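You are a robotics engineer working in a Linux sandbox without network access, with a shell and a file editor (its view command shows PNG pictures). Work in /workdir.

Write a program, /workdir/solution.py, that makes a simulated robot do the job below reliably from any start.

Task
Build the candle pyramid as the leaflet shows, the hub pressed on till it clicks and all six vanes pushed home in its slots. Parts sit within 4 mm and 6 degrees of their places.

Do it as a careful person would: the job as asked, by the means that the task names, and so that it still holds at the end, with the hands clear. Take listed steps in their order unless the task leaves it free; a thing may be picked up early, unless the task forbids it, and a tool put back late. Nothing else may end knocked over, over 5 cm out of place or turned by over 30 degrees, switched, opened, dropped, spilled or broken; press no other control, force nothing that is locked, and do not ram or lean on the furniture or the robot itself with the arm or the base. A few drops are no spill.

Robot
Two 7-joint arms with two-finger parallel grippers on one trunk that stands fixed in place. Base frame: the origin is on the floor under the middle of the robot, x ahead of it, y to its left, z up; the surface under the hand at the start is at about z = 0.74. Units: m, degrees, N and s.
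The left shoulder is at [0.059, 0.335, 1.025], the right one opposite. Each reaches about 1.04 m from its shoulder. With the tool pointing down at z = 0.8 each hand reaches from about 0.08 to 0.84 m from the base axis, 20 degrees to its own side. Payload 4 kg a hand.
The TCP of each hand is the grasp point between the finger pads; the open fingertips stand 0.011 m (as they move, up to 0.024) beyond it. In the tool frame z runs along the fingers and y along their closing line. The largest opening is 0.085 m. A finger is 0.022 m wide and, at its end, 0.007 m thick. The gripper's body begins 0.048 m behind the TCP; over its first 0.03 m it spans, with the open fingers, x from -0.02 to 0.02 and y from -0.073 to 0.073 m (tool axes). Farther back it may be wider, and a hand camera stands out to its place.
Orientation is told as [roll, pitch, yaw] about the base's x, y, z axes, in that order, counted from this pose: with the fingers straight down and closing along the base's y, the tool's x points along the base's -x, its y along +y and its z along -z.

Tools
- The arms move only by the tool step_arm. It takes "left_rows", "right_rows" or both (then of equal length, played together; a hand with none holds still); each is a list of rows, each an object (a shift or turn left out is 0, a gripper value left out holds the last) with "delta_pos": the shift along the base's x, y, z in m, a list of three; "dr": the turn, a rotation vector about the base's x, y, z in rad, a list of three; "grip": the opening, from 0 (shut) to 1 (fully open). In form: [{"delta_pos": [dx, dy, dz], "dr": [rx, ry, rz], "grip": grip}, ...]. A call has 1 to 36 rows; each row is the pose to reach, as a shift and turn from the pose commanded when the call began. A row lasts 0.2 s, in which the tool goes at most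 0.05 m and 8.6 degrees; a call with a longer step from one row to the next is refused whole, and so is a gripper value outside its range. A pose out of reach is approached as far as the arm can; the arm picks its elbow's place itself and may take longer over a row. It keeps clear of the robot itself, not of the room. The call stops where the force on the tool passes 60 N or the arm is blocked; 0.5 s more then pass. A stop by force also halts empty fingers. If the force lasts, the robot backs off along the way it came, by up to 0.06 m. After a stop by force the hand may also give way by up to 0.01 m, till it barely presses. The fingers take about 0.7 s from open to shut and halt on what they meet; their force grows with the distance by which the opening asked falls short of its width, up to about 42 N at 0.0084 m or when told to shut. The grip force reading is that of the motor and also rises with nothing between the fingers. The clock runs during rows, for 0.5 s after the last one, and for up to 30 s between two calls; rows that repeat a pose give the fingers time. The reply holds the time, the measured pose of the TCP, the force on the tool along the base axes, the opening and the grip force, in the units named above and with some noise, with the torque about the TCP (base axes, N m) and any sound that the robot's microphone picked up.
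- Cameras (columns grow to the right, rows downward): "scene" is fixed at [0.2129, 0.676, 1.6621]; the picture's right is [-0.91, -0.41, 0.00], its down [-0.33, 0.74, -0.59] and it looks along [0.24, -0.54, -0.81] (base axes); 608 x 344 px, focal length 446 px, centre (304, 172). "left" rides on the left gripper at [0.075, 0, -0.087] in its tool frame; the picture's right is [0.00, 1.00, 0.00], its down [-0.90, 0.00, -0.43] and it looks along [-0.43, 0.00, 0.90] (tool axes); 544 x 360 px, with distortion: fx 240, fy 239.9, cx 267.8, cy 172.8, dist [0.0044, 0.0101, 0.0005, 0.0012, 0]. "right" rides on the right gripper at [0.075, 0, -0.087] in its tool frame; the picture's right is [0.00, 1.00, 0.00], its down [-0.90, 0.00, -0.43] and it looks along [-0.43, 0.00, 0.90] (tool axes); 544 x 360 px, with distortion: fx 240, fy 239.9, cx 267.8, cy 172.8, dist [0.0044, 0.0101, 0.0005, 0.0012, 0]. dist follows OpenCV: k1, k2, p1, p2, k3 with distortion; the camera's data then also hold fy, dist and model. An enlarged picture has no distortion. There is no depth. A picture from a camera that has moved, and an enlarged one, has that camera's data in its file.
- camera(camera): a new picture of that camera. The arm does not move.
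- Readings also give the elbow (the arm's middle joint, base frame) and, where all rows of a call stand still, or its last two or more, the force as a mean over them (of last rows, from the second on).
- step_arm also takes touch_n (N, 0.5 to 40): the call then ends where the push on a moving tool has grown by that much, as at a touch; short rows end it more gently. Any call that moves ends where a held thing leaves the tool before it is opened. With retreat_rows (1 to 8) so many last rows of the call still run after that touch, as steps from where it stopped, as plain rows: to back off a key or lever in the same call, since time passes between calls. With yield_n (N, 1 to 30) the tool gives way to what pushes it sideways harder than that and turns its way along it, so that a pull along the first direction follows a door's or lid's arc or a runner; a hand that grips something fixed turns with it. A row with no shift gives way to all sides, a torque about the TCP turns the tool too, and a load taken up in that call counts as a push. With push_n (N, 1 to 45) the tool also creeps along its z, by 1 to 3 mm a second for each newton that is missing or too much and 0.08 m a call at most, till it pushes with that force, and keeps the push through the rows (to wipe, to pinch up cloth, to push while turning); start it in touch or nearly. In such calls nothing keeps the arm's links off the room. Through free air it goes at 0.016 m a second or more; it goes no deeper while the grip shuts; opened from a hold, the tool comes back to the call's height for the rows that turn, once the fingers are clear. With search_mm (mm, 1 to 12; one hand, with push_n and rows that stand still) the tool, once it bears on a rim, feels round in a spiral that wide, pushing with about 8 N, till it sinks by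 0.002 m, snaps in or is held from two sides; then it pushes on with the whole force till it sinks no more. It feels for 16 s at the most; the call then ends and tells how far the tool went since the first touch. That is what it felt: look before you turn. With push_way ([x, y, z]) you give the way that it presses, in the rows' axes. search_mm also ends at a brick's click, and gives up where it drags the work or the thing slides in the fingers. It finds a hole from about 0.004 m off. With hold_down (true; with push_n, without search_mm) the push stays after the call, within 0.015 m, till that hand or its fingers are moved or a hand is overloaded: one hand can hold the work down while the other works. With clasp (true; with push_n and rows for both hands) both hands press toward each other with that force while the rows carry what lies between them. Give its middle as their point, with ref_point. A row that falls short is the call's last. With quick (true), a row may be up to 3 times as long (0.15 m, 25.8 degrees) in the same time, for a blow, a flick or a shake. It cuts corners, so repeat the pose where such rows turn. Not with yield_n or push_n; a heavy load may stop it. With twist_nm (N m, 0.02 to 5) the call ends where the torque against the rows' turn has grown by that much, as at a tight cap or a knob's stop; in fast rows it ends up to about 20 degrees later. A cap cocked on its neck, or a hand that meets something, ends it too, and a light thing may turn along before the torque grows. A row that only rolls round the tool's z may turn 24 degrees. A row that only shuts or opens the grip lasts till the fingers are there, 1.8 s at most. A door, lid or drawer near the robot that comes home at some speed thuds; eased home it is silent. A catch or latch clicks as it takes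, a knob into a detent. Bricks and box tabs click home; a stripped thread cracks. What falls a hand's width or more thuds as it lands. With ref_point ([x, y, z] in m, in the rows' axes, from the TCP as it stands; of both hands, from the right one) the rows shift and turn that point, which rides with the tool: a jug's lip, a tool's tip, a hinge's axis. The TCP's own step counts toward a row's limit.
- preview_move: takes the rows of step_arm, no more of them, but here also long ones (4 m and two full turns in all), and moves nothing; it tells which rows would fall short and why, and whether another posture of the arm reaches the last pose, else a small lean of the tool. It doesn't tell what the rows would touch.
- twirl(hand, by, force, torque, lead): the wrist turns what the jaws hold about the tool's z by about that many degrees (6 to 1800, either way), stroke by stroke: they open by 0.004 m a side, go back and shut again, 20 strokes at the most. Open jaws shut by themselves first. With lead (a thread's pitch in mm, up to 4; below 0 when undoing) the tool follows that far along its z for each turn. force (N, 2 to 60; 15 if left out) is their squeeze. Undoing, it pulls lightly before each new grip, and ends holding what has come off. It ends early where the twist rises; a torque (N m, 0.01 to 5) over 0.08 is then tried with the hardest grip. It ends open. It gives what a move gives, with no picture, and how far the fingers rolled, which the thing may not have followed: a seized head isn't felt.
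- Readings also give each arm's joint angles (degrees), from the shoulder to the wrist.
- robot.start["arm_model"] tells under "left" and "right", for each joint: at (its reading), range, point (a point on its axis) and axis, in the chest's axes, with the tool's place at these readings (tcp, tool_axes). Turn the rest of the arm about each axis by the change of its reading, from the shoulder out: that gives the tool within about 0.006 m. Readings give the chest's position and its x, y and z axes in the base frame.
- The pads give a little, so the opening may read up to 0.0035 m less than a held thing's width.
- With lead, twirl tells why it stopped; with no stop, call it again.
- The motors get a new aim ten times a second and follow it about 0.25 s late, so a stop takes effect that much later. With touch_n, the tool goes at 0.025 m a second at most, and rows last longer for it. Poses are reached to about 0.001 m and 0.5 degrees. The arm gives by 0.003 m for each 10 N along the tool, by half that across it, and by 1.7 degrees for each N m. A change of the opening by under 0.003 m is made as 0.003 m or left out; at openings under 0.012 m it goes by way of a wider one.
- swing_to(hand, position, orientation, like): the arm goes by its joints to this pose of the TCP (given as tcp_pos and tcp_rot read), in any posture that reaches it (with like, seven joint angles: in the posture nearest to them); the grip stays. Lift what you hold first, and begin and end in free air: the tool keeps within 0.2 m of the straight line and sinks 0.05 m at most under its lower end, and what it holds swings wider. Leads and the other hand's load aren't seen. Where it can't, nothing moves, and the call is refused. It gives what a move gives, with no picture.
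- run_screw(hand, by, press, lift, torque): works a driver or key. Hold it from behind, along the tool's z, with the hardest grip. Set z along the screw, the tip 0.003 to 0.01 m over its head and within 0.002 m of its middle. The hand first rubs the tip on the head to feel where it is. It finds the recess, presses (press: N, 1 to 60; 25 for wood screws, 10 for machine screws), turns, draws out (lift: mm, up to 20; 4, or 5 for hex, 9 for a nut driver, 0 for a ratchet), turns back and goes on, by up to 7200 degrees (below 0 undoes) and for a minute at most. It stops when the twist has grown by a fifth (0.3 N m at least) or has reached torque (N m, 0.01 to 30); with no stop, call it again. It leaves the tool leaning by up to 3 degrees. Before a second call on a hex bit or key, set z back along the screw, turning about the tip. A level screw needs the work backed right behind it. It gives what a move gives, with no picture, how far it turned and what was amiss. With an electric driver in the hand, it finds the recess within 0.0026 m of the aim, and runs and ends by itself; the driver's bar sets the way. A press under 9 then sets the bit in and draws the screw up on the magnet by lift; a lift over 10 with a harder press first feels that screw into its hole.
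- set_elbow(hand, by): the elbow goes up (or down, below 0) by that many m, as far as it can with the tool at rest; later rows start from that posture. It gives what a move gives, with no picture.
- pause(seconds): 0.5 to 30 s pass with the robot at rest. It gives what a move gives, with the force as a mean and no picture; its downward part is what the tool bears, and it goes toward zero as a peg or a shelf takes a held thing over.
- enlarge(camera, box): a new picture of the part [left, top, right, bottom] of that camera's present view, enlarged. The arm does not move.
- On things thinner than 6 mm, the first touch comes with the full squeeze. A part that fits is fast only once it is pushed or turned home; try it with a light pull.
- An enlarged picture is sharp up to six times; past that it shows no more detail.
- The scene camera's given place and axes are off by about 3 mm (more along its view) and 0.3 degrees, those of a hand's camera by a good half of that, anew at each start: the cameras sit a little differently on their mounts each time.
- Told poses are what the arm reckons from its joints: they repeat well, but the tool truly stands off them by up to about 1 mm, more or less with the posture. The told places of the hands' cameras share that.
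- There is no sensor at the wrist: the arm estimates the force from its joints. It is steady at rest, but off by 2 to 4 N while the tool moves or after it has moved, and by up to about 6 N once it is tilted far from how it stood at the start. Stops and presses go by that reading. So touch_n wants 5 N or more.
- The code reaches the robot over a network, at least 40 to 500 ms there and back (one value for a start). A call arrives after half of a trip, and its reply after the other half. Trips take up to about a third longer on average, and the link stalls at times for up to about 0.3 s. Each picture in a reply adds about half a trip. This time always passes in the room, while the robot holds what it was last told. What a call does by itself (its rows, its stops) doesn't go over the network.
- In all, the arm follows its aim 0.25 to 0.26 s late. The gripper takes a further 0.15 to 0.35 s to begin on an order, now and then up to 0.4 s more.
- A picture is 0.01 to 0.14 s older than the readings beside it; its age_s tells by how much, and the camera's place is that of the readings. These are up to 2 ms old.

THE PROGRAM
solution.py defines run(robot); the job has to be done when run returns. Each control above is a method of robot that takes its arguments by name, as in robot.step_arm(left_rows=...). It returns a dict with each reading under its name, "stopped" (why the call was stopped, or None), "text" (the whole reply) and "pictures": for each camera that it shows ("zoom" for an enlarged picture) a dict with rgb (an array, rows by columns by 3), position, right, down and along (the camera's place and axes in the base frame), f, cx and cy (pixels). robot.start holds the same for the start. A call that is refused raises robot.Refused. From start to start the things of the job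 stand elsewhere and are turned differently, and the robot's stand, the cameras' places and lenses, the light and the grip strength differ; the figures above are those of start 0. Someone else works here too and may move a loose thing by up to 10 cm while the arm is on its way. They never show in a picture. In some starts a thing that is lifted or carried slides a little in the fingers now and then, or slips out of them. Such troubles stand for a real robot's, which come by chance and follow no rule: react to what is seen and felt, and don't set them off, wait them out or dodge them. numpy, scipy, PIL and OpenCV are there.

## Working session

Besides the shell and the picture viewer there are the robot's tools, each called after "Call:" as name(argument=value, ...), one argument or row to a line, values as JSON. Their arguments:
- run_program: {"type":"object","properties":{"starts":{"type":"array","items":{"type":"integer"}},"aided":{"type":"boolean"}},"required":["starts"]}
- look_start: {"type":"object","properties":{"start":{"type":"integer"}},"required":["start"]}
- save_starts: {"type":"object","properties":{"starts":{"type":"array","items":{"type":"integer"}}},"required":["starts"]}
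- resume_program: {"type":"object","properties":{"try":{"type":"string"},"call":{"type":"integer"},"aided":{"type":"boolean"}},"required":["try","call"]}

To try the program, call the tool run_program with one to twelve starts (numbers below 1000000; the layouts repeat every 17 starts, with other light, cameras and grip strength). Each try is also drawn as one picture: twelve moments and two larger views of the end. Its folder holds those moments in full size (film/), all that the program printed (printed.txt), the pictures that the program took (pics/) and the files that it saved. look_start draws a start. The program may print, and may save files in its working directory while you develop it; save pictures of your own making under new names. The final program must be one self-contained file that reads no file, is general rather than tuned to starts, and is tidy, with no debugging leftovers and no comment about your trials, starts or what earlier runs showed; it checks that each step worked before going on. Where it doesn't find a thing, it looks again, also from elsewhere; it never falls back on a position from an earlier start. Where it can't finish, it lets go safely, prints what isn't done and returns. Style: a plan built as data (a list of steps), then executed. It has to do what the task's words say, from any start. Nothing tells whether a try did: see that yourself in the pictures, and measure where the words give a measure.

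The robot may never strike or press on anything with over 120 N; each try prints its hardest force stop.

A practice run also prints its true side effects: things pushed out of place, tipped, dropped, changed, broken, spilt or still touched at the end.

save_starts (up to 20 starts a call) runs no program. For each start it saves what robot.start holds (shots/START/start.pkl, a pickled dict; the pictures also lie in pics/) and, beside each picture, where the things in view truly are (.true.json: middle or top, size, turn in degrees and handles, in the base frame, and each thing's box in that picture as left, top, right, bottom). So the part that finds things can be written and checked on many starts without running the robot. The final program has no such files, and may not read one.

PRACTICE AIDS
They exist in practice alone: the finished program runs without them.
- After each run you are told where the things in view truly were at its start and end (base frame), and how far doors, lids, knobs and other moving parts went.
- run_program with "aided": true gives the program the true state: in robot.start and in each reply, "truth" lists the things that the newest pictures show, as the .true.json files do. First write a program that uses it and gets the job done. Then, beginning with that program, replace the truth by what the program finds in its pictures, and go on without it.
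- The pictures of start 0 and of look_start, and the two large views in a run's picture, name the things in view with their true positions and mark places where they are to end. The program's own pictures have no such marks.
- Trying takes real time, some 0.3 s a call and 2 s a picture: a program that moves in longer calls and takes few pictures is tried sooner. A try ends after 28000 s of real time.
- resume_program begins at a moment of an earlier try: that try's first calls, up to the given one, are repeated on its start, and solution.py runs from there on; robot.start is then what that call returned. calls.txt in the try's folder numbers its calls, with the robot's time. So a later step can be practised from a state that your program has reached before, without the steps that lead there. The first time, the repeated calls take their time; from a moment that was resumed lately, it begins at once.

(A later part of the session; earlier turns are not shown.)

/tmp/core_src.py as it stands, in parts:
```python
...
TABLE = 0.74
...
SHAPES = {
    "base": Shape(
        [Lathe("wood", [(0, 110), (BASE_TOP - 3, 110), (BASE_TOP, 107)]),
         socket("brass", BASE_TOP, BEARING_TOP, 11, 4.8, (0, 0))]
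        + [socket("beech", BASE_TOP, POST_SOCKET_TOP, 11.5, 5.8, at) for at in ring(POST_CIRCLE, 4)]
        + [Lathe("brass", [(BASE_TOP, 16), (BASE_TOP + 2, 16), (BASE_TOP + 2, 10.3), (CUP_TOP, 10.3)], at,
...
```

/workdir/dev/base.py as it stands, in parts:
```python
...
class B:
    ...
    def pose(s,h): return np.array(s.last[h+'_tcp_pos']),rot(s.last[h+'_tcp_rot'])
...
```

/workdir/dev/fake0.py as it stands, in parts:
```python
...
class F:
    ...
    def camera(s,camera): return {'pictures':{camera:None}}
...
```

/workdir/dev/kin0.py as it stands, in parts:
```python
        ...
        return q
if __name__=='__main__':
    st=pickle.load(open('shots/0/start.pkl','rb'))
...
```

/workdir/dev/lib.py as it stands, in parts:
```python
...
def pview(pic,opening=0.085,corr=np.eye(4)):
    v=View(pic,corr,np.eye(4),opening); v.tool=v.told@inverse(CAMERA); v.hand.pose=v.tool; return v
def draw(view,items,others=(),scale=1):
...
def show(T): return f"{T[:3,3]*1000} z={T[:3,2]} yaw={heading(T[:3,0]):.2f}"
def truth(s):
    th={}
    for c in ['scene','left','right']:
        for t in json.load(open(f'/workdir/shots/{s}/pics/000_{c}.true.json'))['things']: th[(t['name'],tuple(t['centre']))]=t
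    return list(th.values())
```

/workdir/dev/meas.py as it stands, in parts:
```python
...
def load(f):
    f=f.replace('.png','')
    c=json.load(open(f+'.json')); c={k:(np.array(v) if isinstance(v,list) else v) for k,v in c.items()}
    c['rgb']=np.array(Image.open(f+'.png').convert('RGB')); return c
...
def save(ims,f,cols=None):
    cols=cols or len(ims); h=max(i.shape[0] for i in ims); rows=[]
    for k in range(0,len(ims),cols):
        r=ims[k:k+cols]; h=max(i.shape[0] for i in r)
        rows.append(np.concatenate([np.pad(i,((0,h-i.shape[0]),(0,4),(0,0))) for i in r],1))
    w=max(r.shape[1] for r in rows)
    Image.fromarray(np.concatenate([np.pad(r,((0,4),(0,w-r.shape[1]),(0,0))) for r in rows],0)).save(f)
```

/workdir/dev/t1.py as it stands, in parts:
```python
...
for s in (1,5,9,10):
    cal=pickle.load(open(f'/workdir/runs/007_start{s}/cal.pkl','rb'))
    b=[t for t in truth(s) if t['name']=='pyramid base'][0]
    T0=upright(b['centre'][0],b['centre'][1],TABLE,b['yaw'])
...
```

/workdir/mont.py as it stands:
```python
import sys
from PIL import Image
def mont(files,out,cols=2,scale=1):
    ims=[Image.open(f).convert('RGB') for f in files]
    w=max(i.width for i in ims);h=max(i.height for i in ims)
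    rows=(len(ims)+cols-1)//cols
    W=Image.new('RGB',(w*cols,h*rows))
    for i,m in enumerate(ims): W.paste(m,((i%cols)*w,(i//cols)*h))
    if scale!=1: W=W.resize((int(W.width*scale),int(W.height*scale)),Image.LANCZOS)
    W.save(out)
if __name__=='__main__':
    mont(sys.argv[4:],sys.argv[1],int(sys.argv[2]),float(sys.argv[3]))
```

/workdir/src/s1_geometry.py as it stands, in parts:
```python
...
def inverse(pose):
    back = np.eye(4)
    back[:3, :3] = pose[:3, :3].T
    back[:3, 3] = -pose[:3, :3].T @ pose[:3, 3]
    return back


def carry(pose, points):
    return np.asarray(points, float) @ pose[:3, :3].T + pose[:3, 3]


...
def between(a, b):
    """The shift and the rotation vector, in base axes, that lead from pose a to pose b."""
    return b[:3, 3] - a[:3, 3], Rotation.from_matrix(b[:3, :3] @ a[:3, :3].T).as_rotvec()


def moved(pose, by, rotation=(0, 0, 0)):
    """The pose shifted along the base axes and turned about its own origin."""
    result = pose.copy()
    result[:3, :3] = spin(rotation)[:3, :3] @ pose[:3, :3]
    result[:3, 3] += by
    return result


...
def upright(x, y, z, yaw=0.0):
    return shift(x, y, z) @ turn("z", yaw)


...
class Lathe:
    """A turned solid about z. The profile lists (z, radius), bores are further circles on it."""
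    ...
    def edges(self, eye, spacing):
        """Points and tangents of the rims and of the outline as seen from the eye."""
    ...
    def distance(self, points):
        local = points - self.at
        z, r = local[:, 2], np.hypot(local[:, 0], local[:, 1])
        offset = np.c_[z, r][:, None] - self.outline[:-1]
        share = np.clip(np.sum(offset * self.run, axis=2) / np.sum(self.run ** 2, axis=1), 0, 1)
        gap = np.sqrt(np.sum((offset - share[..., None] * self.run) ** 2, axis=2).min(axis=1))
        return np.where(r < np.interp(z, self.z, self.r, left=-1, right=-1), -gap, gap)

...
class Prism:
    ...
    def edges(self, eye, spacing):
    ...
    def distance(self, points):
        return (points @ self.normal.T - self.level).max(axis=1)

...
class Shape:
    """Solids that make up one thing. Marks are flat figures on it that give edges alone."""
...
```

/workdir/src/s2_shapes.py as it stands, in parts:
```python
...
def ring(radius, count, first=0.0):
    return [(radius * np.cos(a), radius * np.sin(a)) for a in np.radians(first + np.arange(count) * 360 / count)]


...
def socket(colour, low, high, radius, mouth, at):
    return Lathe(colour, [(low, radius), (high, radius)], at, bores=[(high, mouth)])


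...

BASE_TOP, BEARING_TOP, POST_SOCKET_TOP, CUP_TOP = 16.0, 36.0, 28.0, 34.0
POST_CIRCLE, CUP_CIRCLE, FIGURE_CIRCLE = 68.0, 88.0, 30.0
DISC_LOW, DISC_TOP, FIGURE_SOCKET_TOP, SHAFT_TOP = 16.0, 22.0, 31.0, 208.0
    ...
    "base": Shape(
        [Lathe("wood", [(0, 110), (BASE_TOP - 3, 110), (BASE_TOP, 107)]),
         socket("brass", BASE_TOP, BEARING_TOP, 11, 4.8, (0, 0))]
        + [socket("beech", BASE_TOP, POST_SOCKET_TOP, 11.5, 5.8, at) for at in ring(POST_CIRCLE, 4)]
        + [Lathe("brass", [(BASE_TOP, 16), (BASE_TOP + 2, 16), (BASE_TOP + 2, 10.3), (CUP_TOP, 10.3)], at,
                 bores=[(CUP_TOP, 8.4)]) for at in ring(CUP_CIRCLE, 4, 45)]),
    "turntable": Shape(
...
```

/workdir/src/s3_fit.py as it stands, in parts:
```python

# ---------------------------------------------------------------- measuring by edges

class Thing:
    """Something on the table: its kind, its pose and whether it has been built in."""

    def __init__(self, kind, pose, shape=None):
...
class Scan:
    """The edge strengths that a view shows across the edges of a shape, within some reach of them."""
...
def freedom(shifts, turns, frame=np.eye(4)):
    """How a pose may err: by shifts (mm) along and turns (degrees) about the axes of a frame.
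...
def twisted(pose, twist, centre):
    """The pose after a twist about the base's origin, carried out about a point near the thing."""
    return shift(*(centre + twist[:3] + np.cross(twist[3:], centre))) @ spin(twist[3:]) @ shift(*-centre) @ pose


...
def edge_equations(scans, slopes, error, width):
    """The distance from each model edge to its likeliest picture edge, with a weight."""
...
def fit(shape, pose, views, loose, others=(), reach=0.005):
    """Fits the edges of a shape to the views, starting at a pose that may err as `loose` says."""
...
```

View /workdir/pics/m.png

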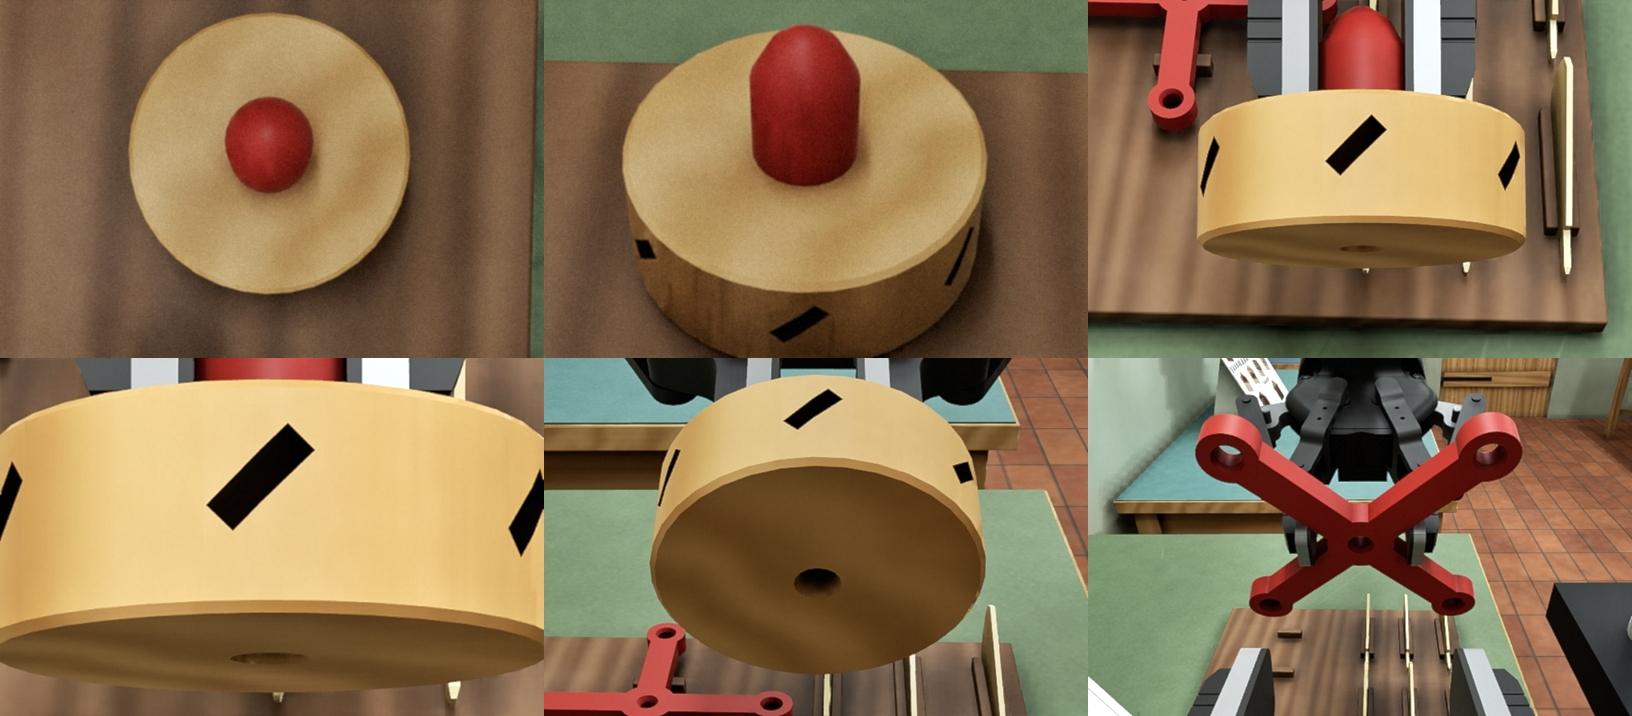

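View /workdir/pics/m2.png

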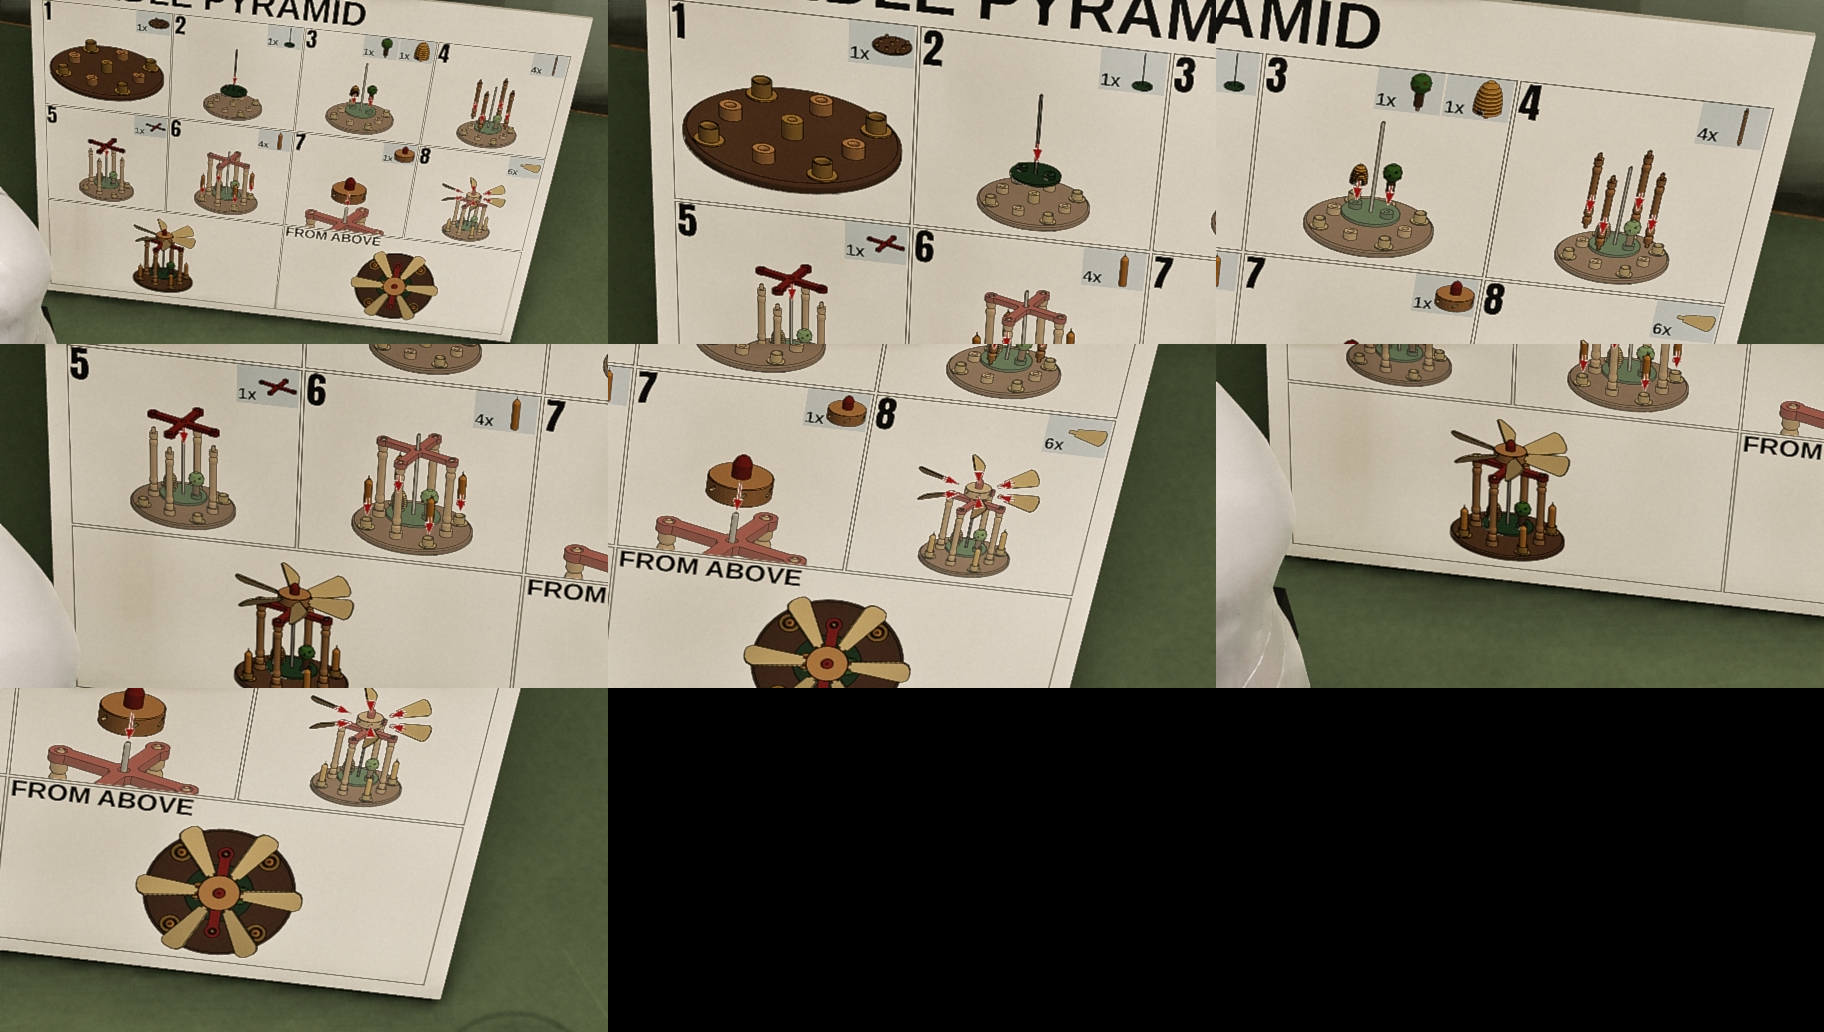

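```bash
cd /workdir && cat >> src/s3_fit.py <<'EOF'


def mounting_errors(base, views):
    """The base's pose and each camera's error on its mount, from views of the base per hand."""
    errors = {side: np.eye(4) for side in views}
    for reach in (0.007, 0.003):
        information, pull = np.eye(6 + 6 * len(views)), np.zeros(6 + 6 * len(views))
        standing = freedom([5, 5, 1], [0.1, 0.1, 2], base)
        for k, side in enumerate(views):
            own = slice(6 + 6 * k, 12 + 6 * k)
            so_far = np.concatenate(between(np.eye(4), errors[side]))
            pull[own] = -so_far / np.diag(MOUNTING)
            for view in views[side]:
                view.camera = view.told @ errors[side]
                match = fit(SHAPES["base"], base, [view], freedom([2.5] * 3, [0.6, 0.6, 1], base), reach=reach)
                if match.quality > 0.3:
                    by, rotation = between(base, match.pose)
                    slopes = np.zeros((6, len(pull)))
                    slopes[:, :6] = standing
                    slopes[:, own] = -freedom([1] * 3, [1] * 3, view.camera) / UNITS * np.diag(MOUNTING)
                    posture = freedom([0.3] * 3, [0.03] * 3, view.camera)
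                    trust = slopes.T @ np.linalg.inv(match.covariance + posture @ posture.T)
                    information += trust @ slopes
                    pull += trust @ np.r_[by - np.cross(rotation, base[:3, 3]), rotation]
        solution = np.linalg.solve(information, pull).reshape(-1, 6)
        base = twisted(base, standing @ solution[0], base[:3, 3])
        for side, error in zip(views, solution[1:]):
            errors[side] = errors[side] @ moved(np.eye(4), *np.split(MOUNTING @ error, 2))
    for side in views:
        for view in views[side]:
            view.camera = view.told @ errors[side]
    return base, errors
EOF
python3 - <<'EOF'
import re
p='/workdir/src/s3_fit.py'
s=open(p).read()
s=s.replace('''freedom([1] * 3, [1] * 3, view.camera) / UNITS * np.diag(MOUNTING)''','''freedom(*MOUNTING, view.camera)''')
s=s.replace("np.diag(MOUNTING)","np.diag(freedom(*MOUNTING))").replace("MOUNTING @ error","freedom(*MOUNTING) @ error")
s=s.replace('''# ---------------------------------------------------------------- measuring by edges
''','''# ---------------------------------------------------------------- measuring by edges

MOUNTING = [1.5, 1.5, 2.5], [0.2, 0.2, 0.2]

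''')
open(p,'w').write(s)
EOF
cat > dev/t2.py <<'EOF'
from lib import *
def resid(shape,pose,views,reach=0.0015,others=()):
    """per circle / outline: regress dr,dz"""
    rows={}
    for v in views:
        s=Scan(v,shape,pose,others,reach)
        if not len(s.step): continue
        m,w,wd=edge_equations([s],np.zeros((len(s.step),1)),np.zeros(1),reach*0.5)
        L=carry(inverse(pose),s.points); N=s.normals@pose[:3,:3]
        for p,n,mm,ww in zip(L,N,m,w):
            best=None
            for so in shape.solids:
                if isinstance(so,Lathe):
                    q=p-so.at; r=np.hypot(q[0],q[1])
                    for z0,r0 in [*zip(so.z,so.r),*so.bores]:
                        if abs(z0-q[2])<1e-6 and abs(r-r0)<1e-6: best=((so.colour,round(z0*1e3,1),round(r0*1e3,1),'rim'),q/r)
                    if best is None and abs(so.distance(p[None])[0])<1e-6:
                        i=min(np.searchsorted(so.z,q[2]),len(so.z)-1); best=((so.colour,round(so.z[i-1]*1e3,1),round(so.r[i-1]*1e3,1),'side'),q/r)
            if best: rows.setdefault(best[0],[]).append((n[0]*best[1][0]+n[1]*best[1][1],n[2],mm,ww))
    return rows
def report(rows):
    for k in sorted(rows):
        a=np.array(rows[k]); w=a[:,3].copy(); x=np.zeros(2)
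        for it in range(6):
            ww=w/(1+((a[:,2]-a[:,:2]@x)/0.0003)**2)
            x=np.linalg.solve((a[:,:2].T*ww)@a[:,:2]+1e-2*np.eye(2),(a[:,:2].T*ww)@a[:,2])
        r=a[:,2]-a[:,:2]@x
        print(k[0],float(k[1]),float(k[2]),k[3],'n',len(a),'dr %.2f dz %.2f'%tuple(x*1e3),'mad %.2f'%(np.median(abs(r))*1e3),'w %.2f'%w.mean())
if __name__=='__main__':
    allrows={};ims=[]
    for s in (1,5,9,10):
        cal=pickle.load(open(f'/workdir/runs/007_start{s}/cal.pkl','rb'))
        b=[t for t in truth(s) if t['name']=='pyramid base'][0]
        T0=upright(b['centre'][0],b['centre'][1],TABLE,b['yaw'])
        V={'left':[],'right':[]}
        for i,(h,rep,c,z) in enumerate(cal):
            if i%8<6: V[h].append(pview(z))
        t=time.time();T,E=mounting_errors(T0,V)
        print(s,b['centre'],b['yaw'],show(T),time.time()-t)
        for h in V:
            print(' ',h,between(np.eye(4),E[h])[0]*1e3,np.degrees(between(np.eye(4),E[h])[1]))
            for v in V[h]:
                m=fit(SHAPES['base'],T,[v],freedom([1.5]*3,[.1,.1,.5],T),reach=0.003)
                if s==1: print('    ',np.round(between(T,m.pose)[0]*1e3,2),np.round(np.degrees(between(T,m.pose)[1]),2),round(m.quality,2))
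                for k,r in resid(SHAPES['base'],m.pose,[v],0.003).items(): allrows.setdefault(k,[]).extend(r)
        if s in(1,5): ims+= [draw(V['left'][4],[(SHAPES['base'],T)],scale=2)]
    report(allrows); save(ims,'/workdir/pics/m.png',1)
EOF
cd dev && OMP_NUM_THREADS=1 python3 t2.py
```

```text
1 [0.468, 0.0, 0.758] 96.0 [468.3338   0.8319 740.3709] z=[0.0009 0.0008 1.    ] yaw=96.51 1.4027397632598877
  left [-0.4453  2.5978  2.7146] [ 0.332  -0.1063  0.0213]
     [-0.39  0.16  1.24] [ 0.   -0.01 -0.01] 0.55
     [-0.03  0.19  1.03] [ 0.01  0.   -0.03] 0.54
     [0.05 0.34 0.81] [-0.    0.01 -0.02] 0.56
     [-0.12  0.72 -0.43] [-0.01  0.    0.05] 0.52
     [ 0.32 -0.33 -0.91] [-0.    0.   -0.05] 0.57
     [-0.42 -0.11 -1.08] [ 0.   -0.    0.13] 0.58
  right [ 0.5953  2.9727 -1.4834] [ 0.0045  0.0333 -0.0443]
     [ 0.57 -0.61 -0.57] [ 0.01 -0.01 -0.01] 0.38
     [-0.01 -0.31 -0.14] [-0.  0.  0.] 0.37
     [ 0.03 -0.32 -1.32] [ 0.    0.   -0.01] 0.43
     [ 0.21  0.11 -1.41] [-0.  0. -0.] 0.42
     [ 0.13  0.17 -0.38] [-0.01  0.01 -0.01] 0.45
     [-0.03  0.36  0.  ] [-0.   -0.   -0.03] 0.48
5 [0.403, -0.027, 0.758] 180.0 [402.8997 -26.8428 740.7363] z=[-0.      0.0016  1.    ] yaw=179.65 1.5719172954559326
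  left [0.2089 2.2753 1.1694] [ 0.2746  0.0328 -0.0774]
  right [-0.6235  0.6931  0.9163] [ 0.0934  0.0289 -0.1294]
9 [0.493, 0.055, 0.758] -89.0 [492.453   55.9426 741.5453] z=[0.0006 0.0006 1.    ] yaw=-88.71 1.4105360507965088
  left [ 0.3212  2.1015 -1.1137] [ 0.3085  0.0697 -0.1507]
  right [-2.5477  0.6266 -2.4282] [0.3535 0.0521 0.0307]
10 [0.427, -0.039, 0.758] -90.0 [427.4402 -38.9442 740.7167] z=[-0.0021  0.0009  1.    ] yaw=-90.12 1.658027172088623
  left [0.038  0.4727 2.0426] [ 0.0527 -0.1489  0.076 ]
  right [ 0.9728  2.0436 -0.6411] [ 0.3249 -0.0115 -0.0706]
beech 16.0 11.5 rim n 1998 dr -0.05 dz -0.64 mad 0.23 w 0.56
beech 16.0 11.5 side n 1260 dr -0.01 dz 0.00 mad 0.18 w 0.77
beech 28.0 5.8 rim n 2304 dr -0.26 dz 1.42 mad 0.28 w 0.52
beech 28.0 11.5 rim n 4616 dr 0.13 dz 0.75 mad 0.16 w 0.76
brass 16.0 11.0 rim n 468 dr 0.06 dz -0.09 mad 0.13 w 0.73
brass 16.0 11.0 side n 192 dr -0.11 dz 0.00 mad 0.22 w 0.69
brass 16.0 16.0 rim n 2800 dr -0.18 dz 0.10 mad 0.44 w 0.55
brass 16.0 16.0 side n 300 dr -0.10 dz -0.00 mad 0.39 w 0.63
brass 18.0 10.3 rim n 2157 dr -0.18 dz 0.66 mad 0.49 w 0.50
brass 18.0 10.3 side n 1535 dr -0.21 dz -0.00 mad 0.53 w 0.42
brass 18.0 16.0 rim n 5595 dr -0.14 dz 0.38 mad 0.43 w 0.62
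brass 34.0 8.4 rim n 3369 dr -0.06 dz 0.34 mad 0.39 w 0.69
brass 34.0 10.3 rim n 4106 dr -0.12 dz 0.47 mad 0.41 w 0.55
brass 36.0 4.8 rim n 576 dr -0.35 dz -0.53 mad 0.14 w 0.75
brass 36.0 11.0 rim n 1105 dr 0.15 dz -1.09 mad 0.13 w 0.78
wood 0.0 110.0 rim n 326 dr -0.27 dz 6.91 mad 0.18 w 0.52
wood 0.0 110.0 side n 128 dr -0.09 dz -0.00 mad 0.11 w 0.70
wood 13.0 110.0 rim n 8797 dr -0.21 dz -0.39 mad 0.32 w 0.48
wood 16.0 107.0 rim n 8852 dr 0.30 dz -0.06 mad 0.64 w 0.35
```

View /workdir/pics/m.png

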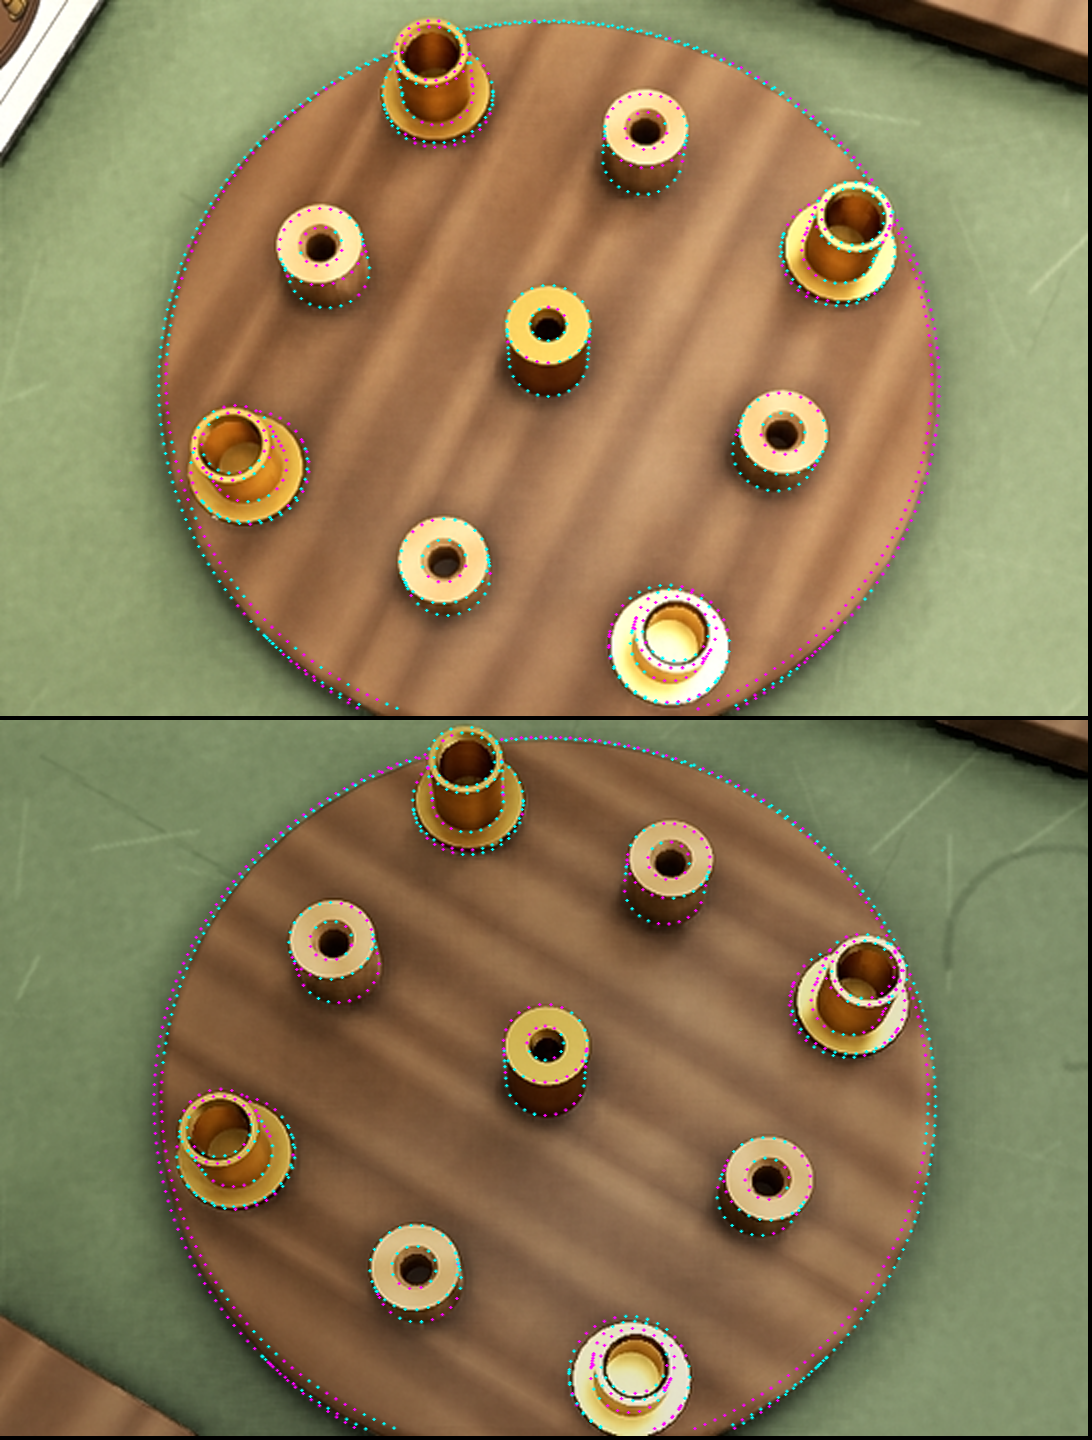

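```bash
cd /workdir/dev && cat > refine.py <<'EOF'
"""generic shape-parameter refinement: residual = distance of image edge points to model edges (finite differences by nearest neighbour)"""
from lib import *
from scipy.spatial import cKDTree
def slopes_for(mk,par,names,pose,view,scan,eps=0.05):
    eye=carry(inverse(pose),view.camera[:3,3]); out=[]
    for sh in mk(par,names,eps):
        P,T,_=sh.edges(eye,0.0002); P=carry(pose,P); T=T@pose[:3,:3].T
        d,i=cKDTree(P).query(scan.points); dv=P[i]-scan.points
        t=T[i]; dv=dv-np.sum(dv*t,1)[:,None]*t
        g=np.sum(dv*scan.normals,1)/eps
        out.append(np.where((np.linalg.norm(dv,axis=1)<4e-3*eps),g,0))
    return np.array(out).T   # m per mm
def refine(make,par,names,sets,iters=4,reach=0.002,prior=1.5,verbose=True):
    """sets: list of dict(pose, views, loose(fn), others)"""
    par=dict(par); start=dict(par)
    for it in range(iters):
        shape=make(par); eps=0.1
        alts=[make({**par,n:par[n]+eps}) for n in names]
        H=np.eye(len(names))/prior**2; g=np.array([start[n]-par[n] for n in names])/prior**2; Q=[]
        for S in sets:
            loose=S['loose'](S['pose'])
            m=fit(shape,S['pose'],S['views'],loose,S.get('others',()),reach=S.get('reach',0.003) if it==0 else 0.002); S['pose']=m.pose; Q.append(m.quality)
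            scans=[Scan(v,shape,m.pose,S.get('others',()),reach) for v in S['views']]
            A=np.concatenate([slopes_for(lambda *a:alts,par,names,m.pose,v,s,eps) for v,s in zip(S['views'],scans) if len(s.step)])
            pts=np.concatenate([s.points for s in scans]); nr=np.concatenate([s.normals for s in scans])
            B=np.c_[nr,np.cross(pts,nr)]@loose
            mi,w,wd=edge_equations(scans,B,np.zeros(B.shape[1]),reach*(0.45 if it<iters/2 else 0.2))
            w=w/wd**2*min(1,200/len(w))
            BB=(B.T*w)@B+np.eye(B.shape[1]); AB=(A.T*w)@B
            H+=(A.T*w)@A-AB@np.linalg.solve(BB,AB.T); g+=A.T@(w*mi)-AB@np.linalg.solve(BB,B.T@(w*mi))
        d=np.linalg.solve(H,g)*1.3
        for n,x in zip(names,d): par[n]+=x
        if verbose: print(it,'q',round(np.mean(Q),3),' '.join(f'{n}={par[n]:.2f}' for n in names),flush=True)
    print('sd',' '.join(f'{n}={x:.2f}' for n,x in zip(names,np.sqrt(np.diag(np.linalg.inv(H))))))
    return par
EOF
cat > t3.py <<'EOF'
from refine import *
def make(p):
    return Shape([Lathe("wood", [(0, p['R']), (p['e'], p['R']), (p['top'], p['R2'])]),
         socket("brass", p['top'], p['bt'], p['br'], p['bm'], (0, 0))]
        + [socket("beech", p['top'], p['pt'], p['pr'], p['pm'], at) for at in ring(p['PC'], 4)]
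        + [Lathe("brass", [(p['top'], p['fr']), (p['ft'], p['fr']), (p['ft'], p['cr']), (p['ct'], p['cr'])], at,
                 bores=[(p['ct'], p['cm'])]) for at in ring(p['CC'], 4, 45)])
par=dict(R=110,e=13,top=16,R2=107,bt=36,br=11,bm=4.5,pt=30,pr=11.5,pm=5.5,PC=68,fr=16,ft=18,cr=10.3,ct=35,cm=8.4,CC=87.5)
names=[n for n in par if n not in ()]
data=[]
for s in (1,5,9,10):
    cal=pickle.load(open(f'/workdir/runs/007_start{s}/cal.pkl','rb'))
    b=[t for t in truth(s) if t['name']=='pyramid base'][0]
    if s==1: print(b)
    T0=upright(b['centre'][0],b['centre'][1],TABLE,b['yaw'])
    V={'left':[],'right':[]}
    for i,(h,rep,c,z) in enumerate(cal):
        if i%8<6: V[h].append(pview(z))
    data.append((T0,V))
for rnd in range(3):
    SHAPES['base']=make(par); sets=[]
    for T0,V in data:
        T,E=mounting_errors(T0,V); print(show(T),[(np.round(between(np.eye(4),E[h])[0]*1e3,1),np.round(np.degrees(between(np.eye(4),E[h])[1]),2)) for h in E])
        for h in V:
            for v in V[h][1::2]+V[h][4:5]: sets.append(dict(pose=T,views=[v],loose=lambda T:freedom([.4]*3,[.05,.05,.1],T)))
    par=refine(make,par,names,sets[rnd%2::2],iters=2)
save([draw(V['left'][4],[(make(par),T)],scale=2),draw(V['right'][1],[(make(par),T)],scale=2)],'/workdir/pics/m.png',1)
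EOF
time OMP_NUM_THREADS=1 python3 t3.py
```

```text
{'name': 'pyramid base', 'centre': [0.468, 0.0, 0.758], 'size': [0.22, 0.22, 0.036], 'yaw': 96.0, 'tilt': 0, 'foot_top_z': [0.74, 0.776], 'box': [293, 56, 424, 184]}
[468.3944   0.8934 739.6168] z=[0.0012 0.0003 1.    ] yaw=96.51 [(array([-0.9,  0.7,  1.3]), array([-0.08, -0.03,  0.04])), (array([ 0.7,  2.6, -1.9]), array([-0.08,  0.02, -0.03]))]
[402.8737 -26.7884 739.6942] z=[0.0006 0.0011 1.    ] yaw=179.59 [(array([ 0.3,  0.2, -0.6]), array([-0.17, -0.  ,  0.  ])), (array([-0.2, -0.8,  0.3]), array([-0.18, -0.07, -0.07]))]
[492.4002  55.955  740.3518] z=[ 0.0007 -0.0006  1.    ] yaw=-88.81 [(array([ 0.3,  0.2, -2.4]), array([-0.09,  0.05, -0.05])), (array([-1.7, -0.9, -3.9]), array([ 0.03, -0.13,  0.08]))]
[427.2866 -39.0424 739.8162] z=[0.0003 0.0006 1.    ] yaw=-90.07 [(array([-0.1, -0.4,  1.9]), array([-0.11, -0.09,  0.04])), (array([ 0.7,  0.4, -2.2]), array([-0.04,  0.05, -0.11]))]
0 q 0.559 R=109.95 e=12.73 top=16.44 R2=107.19 bt=36.00 br=11.12 bm=4.35 pt=30.11 pr=11.63 pm=5.43 PC=68.15 fr=15.93 ft=17.98 cr=10.09 ct=34.89 cm=8.46 CC=87.77
1 q 0.595 R=109.96 e=12.74 top=16.52 R2=107.14 bt=35.96 br=11.13 bm=4.38 pt=29.99 pr=11.63 pm=5.51 PC=68.13 fr=15.92 ft=17.79 cr=10.01 ct=34.94 cm=8.41 CC=87.94
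sd R=0.09 e=0.28 top=0.28 R2=0.12 bt=0.30 br=0.05 bm=0.08 pt=0.26 pr=0.03 pm=0.06 PC=0.06 fr=0.04 ft=0.29 cr=0.05 ct=0.27 cm=0.06 CC=0.08
[468.3803   0.8737 739.5538] z=[0.0007 0.0004 1.    ] yaw=96.47 [(array([-0.9,  0.9,  1.7]), array([-0.02, -0.04,  0.08])), (array([ 0.4,  2.5, -2.6]), array([-0.11,  0.05, -0.02]))]
[402.8851 -26.7959 739.7102] z=[0.0005 0.0011 1.    ] yaw=179.58 [(array([ 0.2,  0.5, -0.2]), array([-0.1 ,  0.01,  0.01])), (array([ 0.2, -0.3,  0.8]), array([-0.08, -0.14, -0.08]))]
[492.3945  55.954  740.3778] z=[ 0.0009 -0.0007  1.    ] yaw=-88.83 [(array([ 0.4,  0.3, -2.1]), array([-0.05,  0.03, -0.05])), (array([-1.7, -0.6, -3.6]), array([ 0.08, -0.14,  0.1 ]))]
[427.293  -39.0361 739.804 ] z=[0.0006 0.0009 1.    ] yaw=-90.09 [(array([-0.3, -0. ,  2.4]), array([-0.03, -0.06,  0.05])), (array([ 0.7,  0.5, -1.9]), array([-0.01,  0.05, -0.09]))]
0 q 0.609 R=109.90 e=12.73 top=16.42 R2=107.48 bt=35.98 br=11.09 bm=4.38 pt=30.09 pr=11.62 pm=5.43 PC=68.10 fr=15.87 ft=17.64 cr=9.86 ct=34.71 cm=8.29 CC=88.37
1 q 0.673 R=109.90 e=12.73 top=16.38 R2=107.55 bt=36.05 br=11.10 bm=4.40 pt=30.10 pr=11.62 pm=5.52 PC=68.07 fr=15.87 ft=17.64 cr=9.94 ct=34.57 cm=8.28 CC=88.59
sd R=0.10 e=0.29 top=0.28 R2=0.12 bt=0.30 br=0.05 bm=0.09 pt=0.26 pr=0.03 pm=0.06 PC=0.06 fr=0.04 ft=0.29 cr=0.04 ct=0.27 cm=0.05 CC=0.08
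[468.3868   0.8781 739.4461] z=[0.001  0.0002 1.    ] yaw=96.49 [(array([-0.9,  1.1,  2.2]), array([ 0.03, -0.03,  0.07])), (array([ 0.5,  2.8, -2.1]), array([-0.05,  0.05, -0.03]))]
[402.8936 -26.7839 739.5419] z=[0.0008 0.001  1.    ] yaw=179.58 [(array([0.2, 0.8, 0.3]), array([-0.03,  0.01,  0.01])), (array([0.3, 0.1, 1.4]), array([ 0.01, -0.16, -0.08]))]
[492.3961  55.9548 740.1779] z=[ 0.0014 -0.0009  1.    ] yaw=-88.81 [(array([ 0.3,  0.5, -1.5]), array([ 0.  ,  0.04, -0.06])), (array([-1.5, -0.5, -3.1]), array([ 0.13, -0.17,  0.08]))]
[427.3005 -39.0378 739.6343] z=[0.001  0.0009 1.    ] yaw=-90.10 [(array([-0.4,  0.3,  3. ]), array([ 0.05, -0.05,  0.07])), (array([ 0.7,  0.5, -1.5]), array([ 0.01,  0.05, -0.08]))]
0 q 0.713 R=109.76 e=12.85 top=15.93 R2=108.07 bt=36.13 br=11.07 bm=4.34 pt=30.24 pr=11.58 pm=5.42 PC=68.03 fr=15.75 ft=17.80 cr=10.08 ct=34.32 cm=8.30 CC=88.87
1 q 0.8 R=109.76 e=12.80 top=15.71 R2=108.29 bt=36.14 br=11.07 bm=4.35 pt=30.16 pr=11.58 pm=5.48 PC=68.03 fr=15.63 ft=18.21 cr=10.16 ct=34.17 cm=8.34 CC=88.95
sd R=0.10 e=0.32 top=0.29 R2=0.11 bt=0.30 br=0.05 bm=0.08 pt=0.27 pr=0.03 pm=0.06 PC=0.06 fr=0.03 ft=0.28 cr=0.03 ct=0.26 cm=0.04 CC=0.07
real	2m0.883s
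user	1m59.356s
sys	0m1.419s
```

```bash
cd /workdir && python3 - <<'EOF'
p='src/s2_shapes.py'
s=open(p).read()
s=s.replace("16.0, 36.0, 28.0, 34.0","16.0, 36.0, 30.0, 34.0").replace("68.0, 88.0, 30.0","68.0, 89.0, 30.0")
s=s.replace("(BASE_TOP, 107)]","(BASE_TOP, 108.4)]").replace("BEARING_TOP, 11, 4.8","BEARING_TOP, 11, 4.3").replace("11.5, 5.8, at","11.5, 5.5, at")
s=s.replace("[(BASE_TOP, 16), (BASE_TOP + 2, 16), (BASE_TOP + 2, 10.3), (CUP_TOP, 10.3)]","[(BASE_TOP, 15.6), (BASE_TOP + 2, 15.6), (BASE_TOP + 2, 10.2), (CUP_TOP, 10.2)]").replace("(CUP_TOP, 8.4)","(CUP_TOP, 8.3)")
open(p,'w').write(s)
EOF
ls runs/004_start0/pics | grep -v zoom | grep png | tr '\n' ' '; python3 mont.py pics/m.png 3 1 $(ls runs/004_start0/pics/*_{left,right}.png | grep -v 000_ | head -6) runs/006_start0/pics/{029_right,089_left,112_left}.png; python3 - <<'EOF'
import pickle,numpy as np
d=pickle.load(open('/workdir/shots/0/start.pkl','rb'))
for h in ('left','right'): print(d['arm_model'][h])
print(d.keys())
EOF
```

```text
000_left.png 000_right.png 000_scene.png 010_left.png 013_right.png 016_right.png 019_right.png 022_right.png 039_left.png 041_right.png 059_left.png 061_right.png 078_left.png 080_right.png 084_right.png 087_right.png 107_right.png 109_left.png 125_right.png 127_left.png {'at': [-5.38, 16.27, -38.18, 87.94, 10.23, 79.27, 146.41], 'range': [[-175.0, 175.0], [-126.0, 126.0], [-175.0, 175.0], [2.0, 145.0], [-175.0, 175.0], [-117.0, 117.0], [-175.0, 175.0]], 'point': [[0.06, 0.33, -0.1284], [0.0595, 0.3354, 0.0], [0.1176, 0.3472, 0.202], [0.173, 0.3474, 0.405], [0.3403, 0.2288, 0.3674], [0.4269, 0.1711, 0.3478], [0.427, 0.1711, 0.1803]], 'axis': [[0.0, 0.0, -1.0], [-0.0937, 0.9956, 0.0], [0.2789, 0.0262, 0.96], [0.5171, 0.8382, -0.1732], [0.8187, -0.5434, -0.1856], [0.5532,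 0.833, 0.0014], [0.0013, 0.0008, -1.0]], 'slides': [False, False, False, False, False, False, False], 'tcp': [0.4272, 0.1712, 0.0383], 'tool_axes': [[-1.0, -0.0001, -0.0013], [-0.0001, 1.0, 0.0008], [0.0013, 0.0008, -1.0]]}
{'at': [-10.61, 17.87, -46.67, 86.02, 13.04, 81.65, 143.43], 'range': [[-175.0, 175.0], [-126.0, 126.0], [-175.0, 175.0], [2.0, 145.0], [-175.0, 175.0], [-117.0, 117.0], [-175.0, 175.0]], 'point': [[0.06, -0.33, -0.1284], [0.059, -0.3353, 0.0], [0.1213, -0.3534, 0.2002], [0.1812, -0.3602, 0.4019], [0.3434, -0.2323, 0.3733], [0.4275, -0.1697, 0.358], [0.4275, -0.1694, 0.1906]], 'axis': [[0.0, 0.0, 1.0], [0.1841, 0.9829, 0.0], [-0.3016, 0.0565, -0.9517], [-0.5541, 0.8019, 0.2232], [-0.7949, -0.5894, 0.144], [-0.5956, 0.8033, 0.0], [-0.001, -0.0007, 1.0]], 'slides': [False, False, False, False, False, False, False], 'tcp': [0.4277, -0.1693, 0.0485], 'tool_axes': [[-1.0, 0.0003, -0.001], [0.0003, 1.0, 0.0007], [0.001, 0.0007, -1.0]]}
dict_keys(['stopped', 'text', 'time', 'left_tcp_pos', 'left_tcp_rot', 'left_ft_force', 'left_torque', 'left_gripper_width', 'left_grasp_force', 'left_joint angles', 'left_elbow', 'right_tcp_pos', 'right_tcp_rot', 'right_ft_force', 'right_torque', 'right_gripper_width', 'right_grasp_force', 'right_joint angles', 'right_elbow', 'chest position', 'chest axes', 'pictures', 'arm_model'])
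```

View /workdir/pics/m.png

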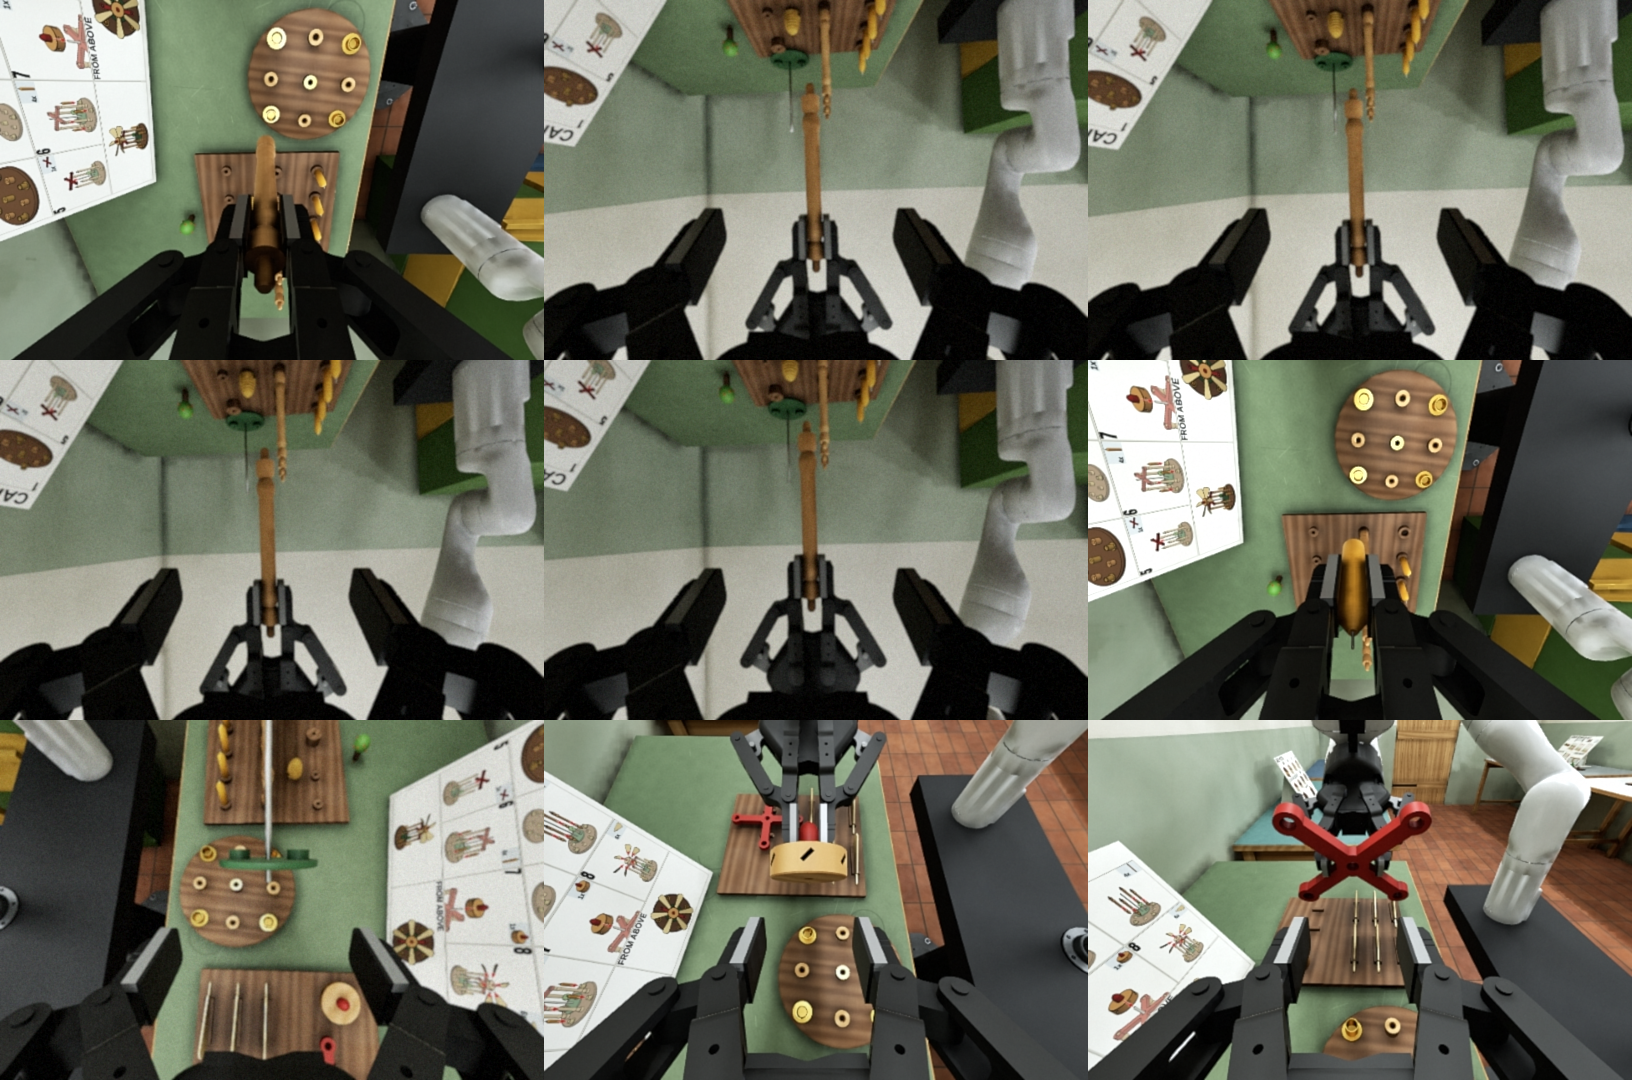

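```bash
cd /workdir && python3 - <<'EOF'
import numpy as np,pickle
from PIL import Image
ims=[]
for s in range(17):
    d=pickle.load(open(f'shots/{s}/start.pkl','rb'))['pictures']
    ims.append(np.concatenate([d['right']['rgb'][:250,:330],d['left']['rgb'][:250,200:]],1))
ims.append(ims[0]*0)
rows=[np.concatenate(ims[i:i+3],1) for i in range(0,18,3)]
Image.fromarray(np.concatenate(rows,0)).save('pics/m.png')
EOF
```

```text
(no output)
```

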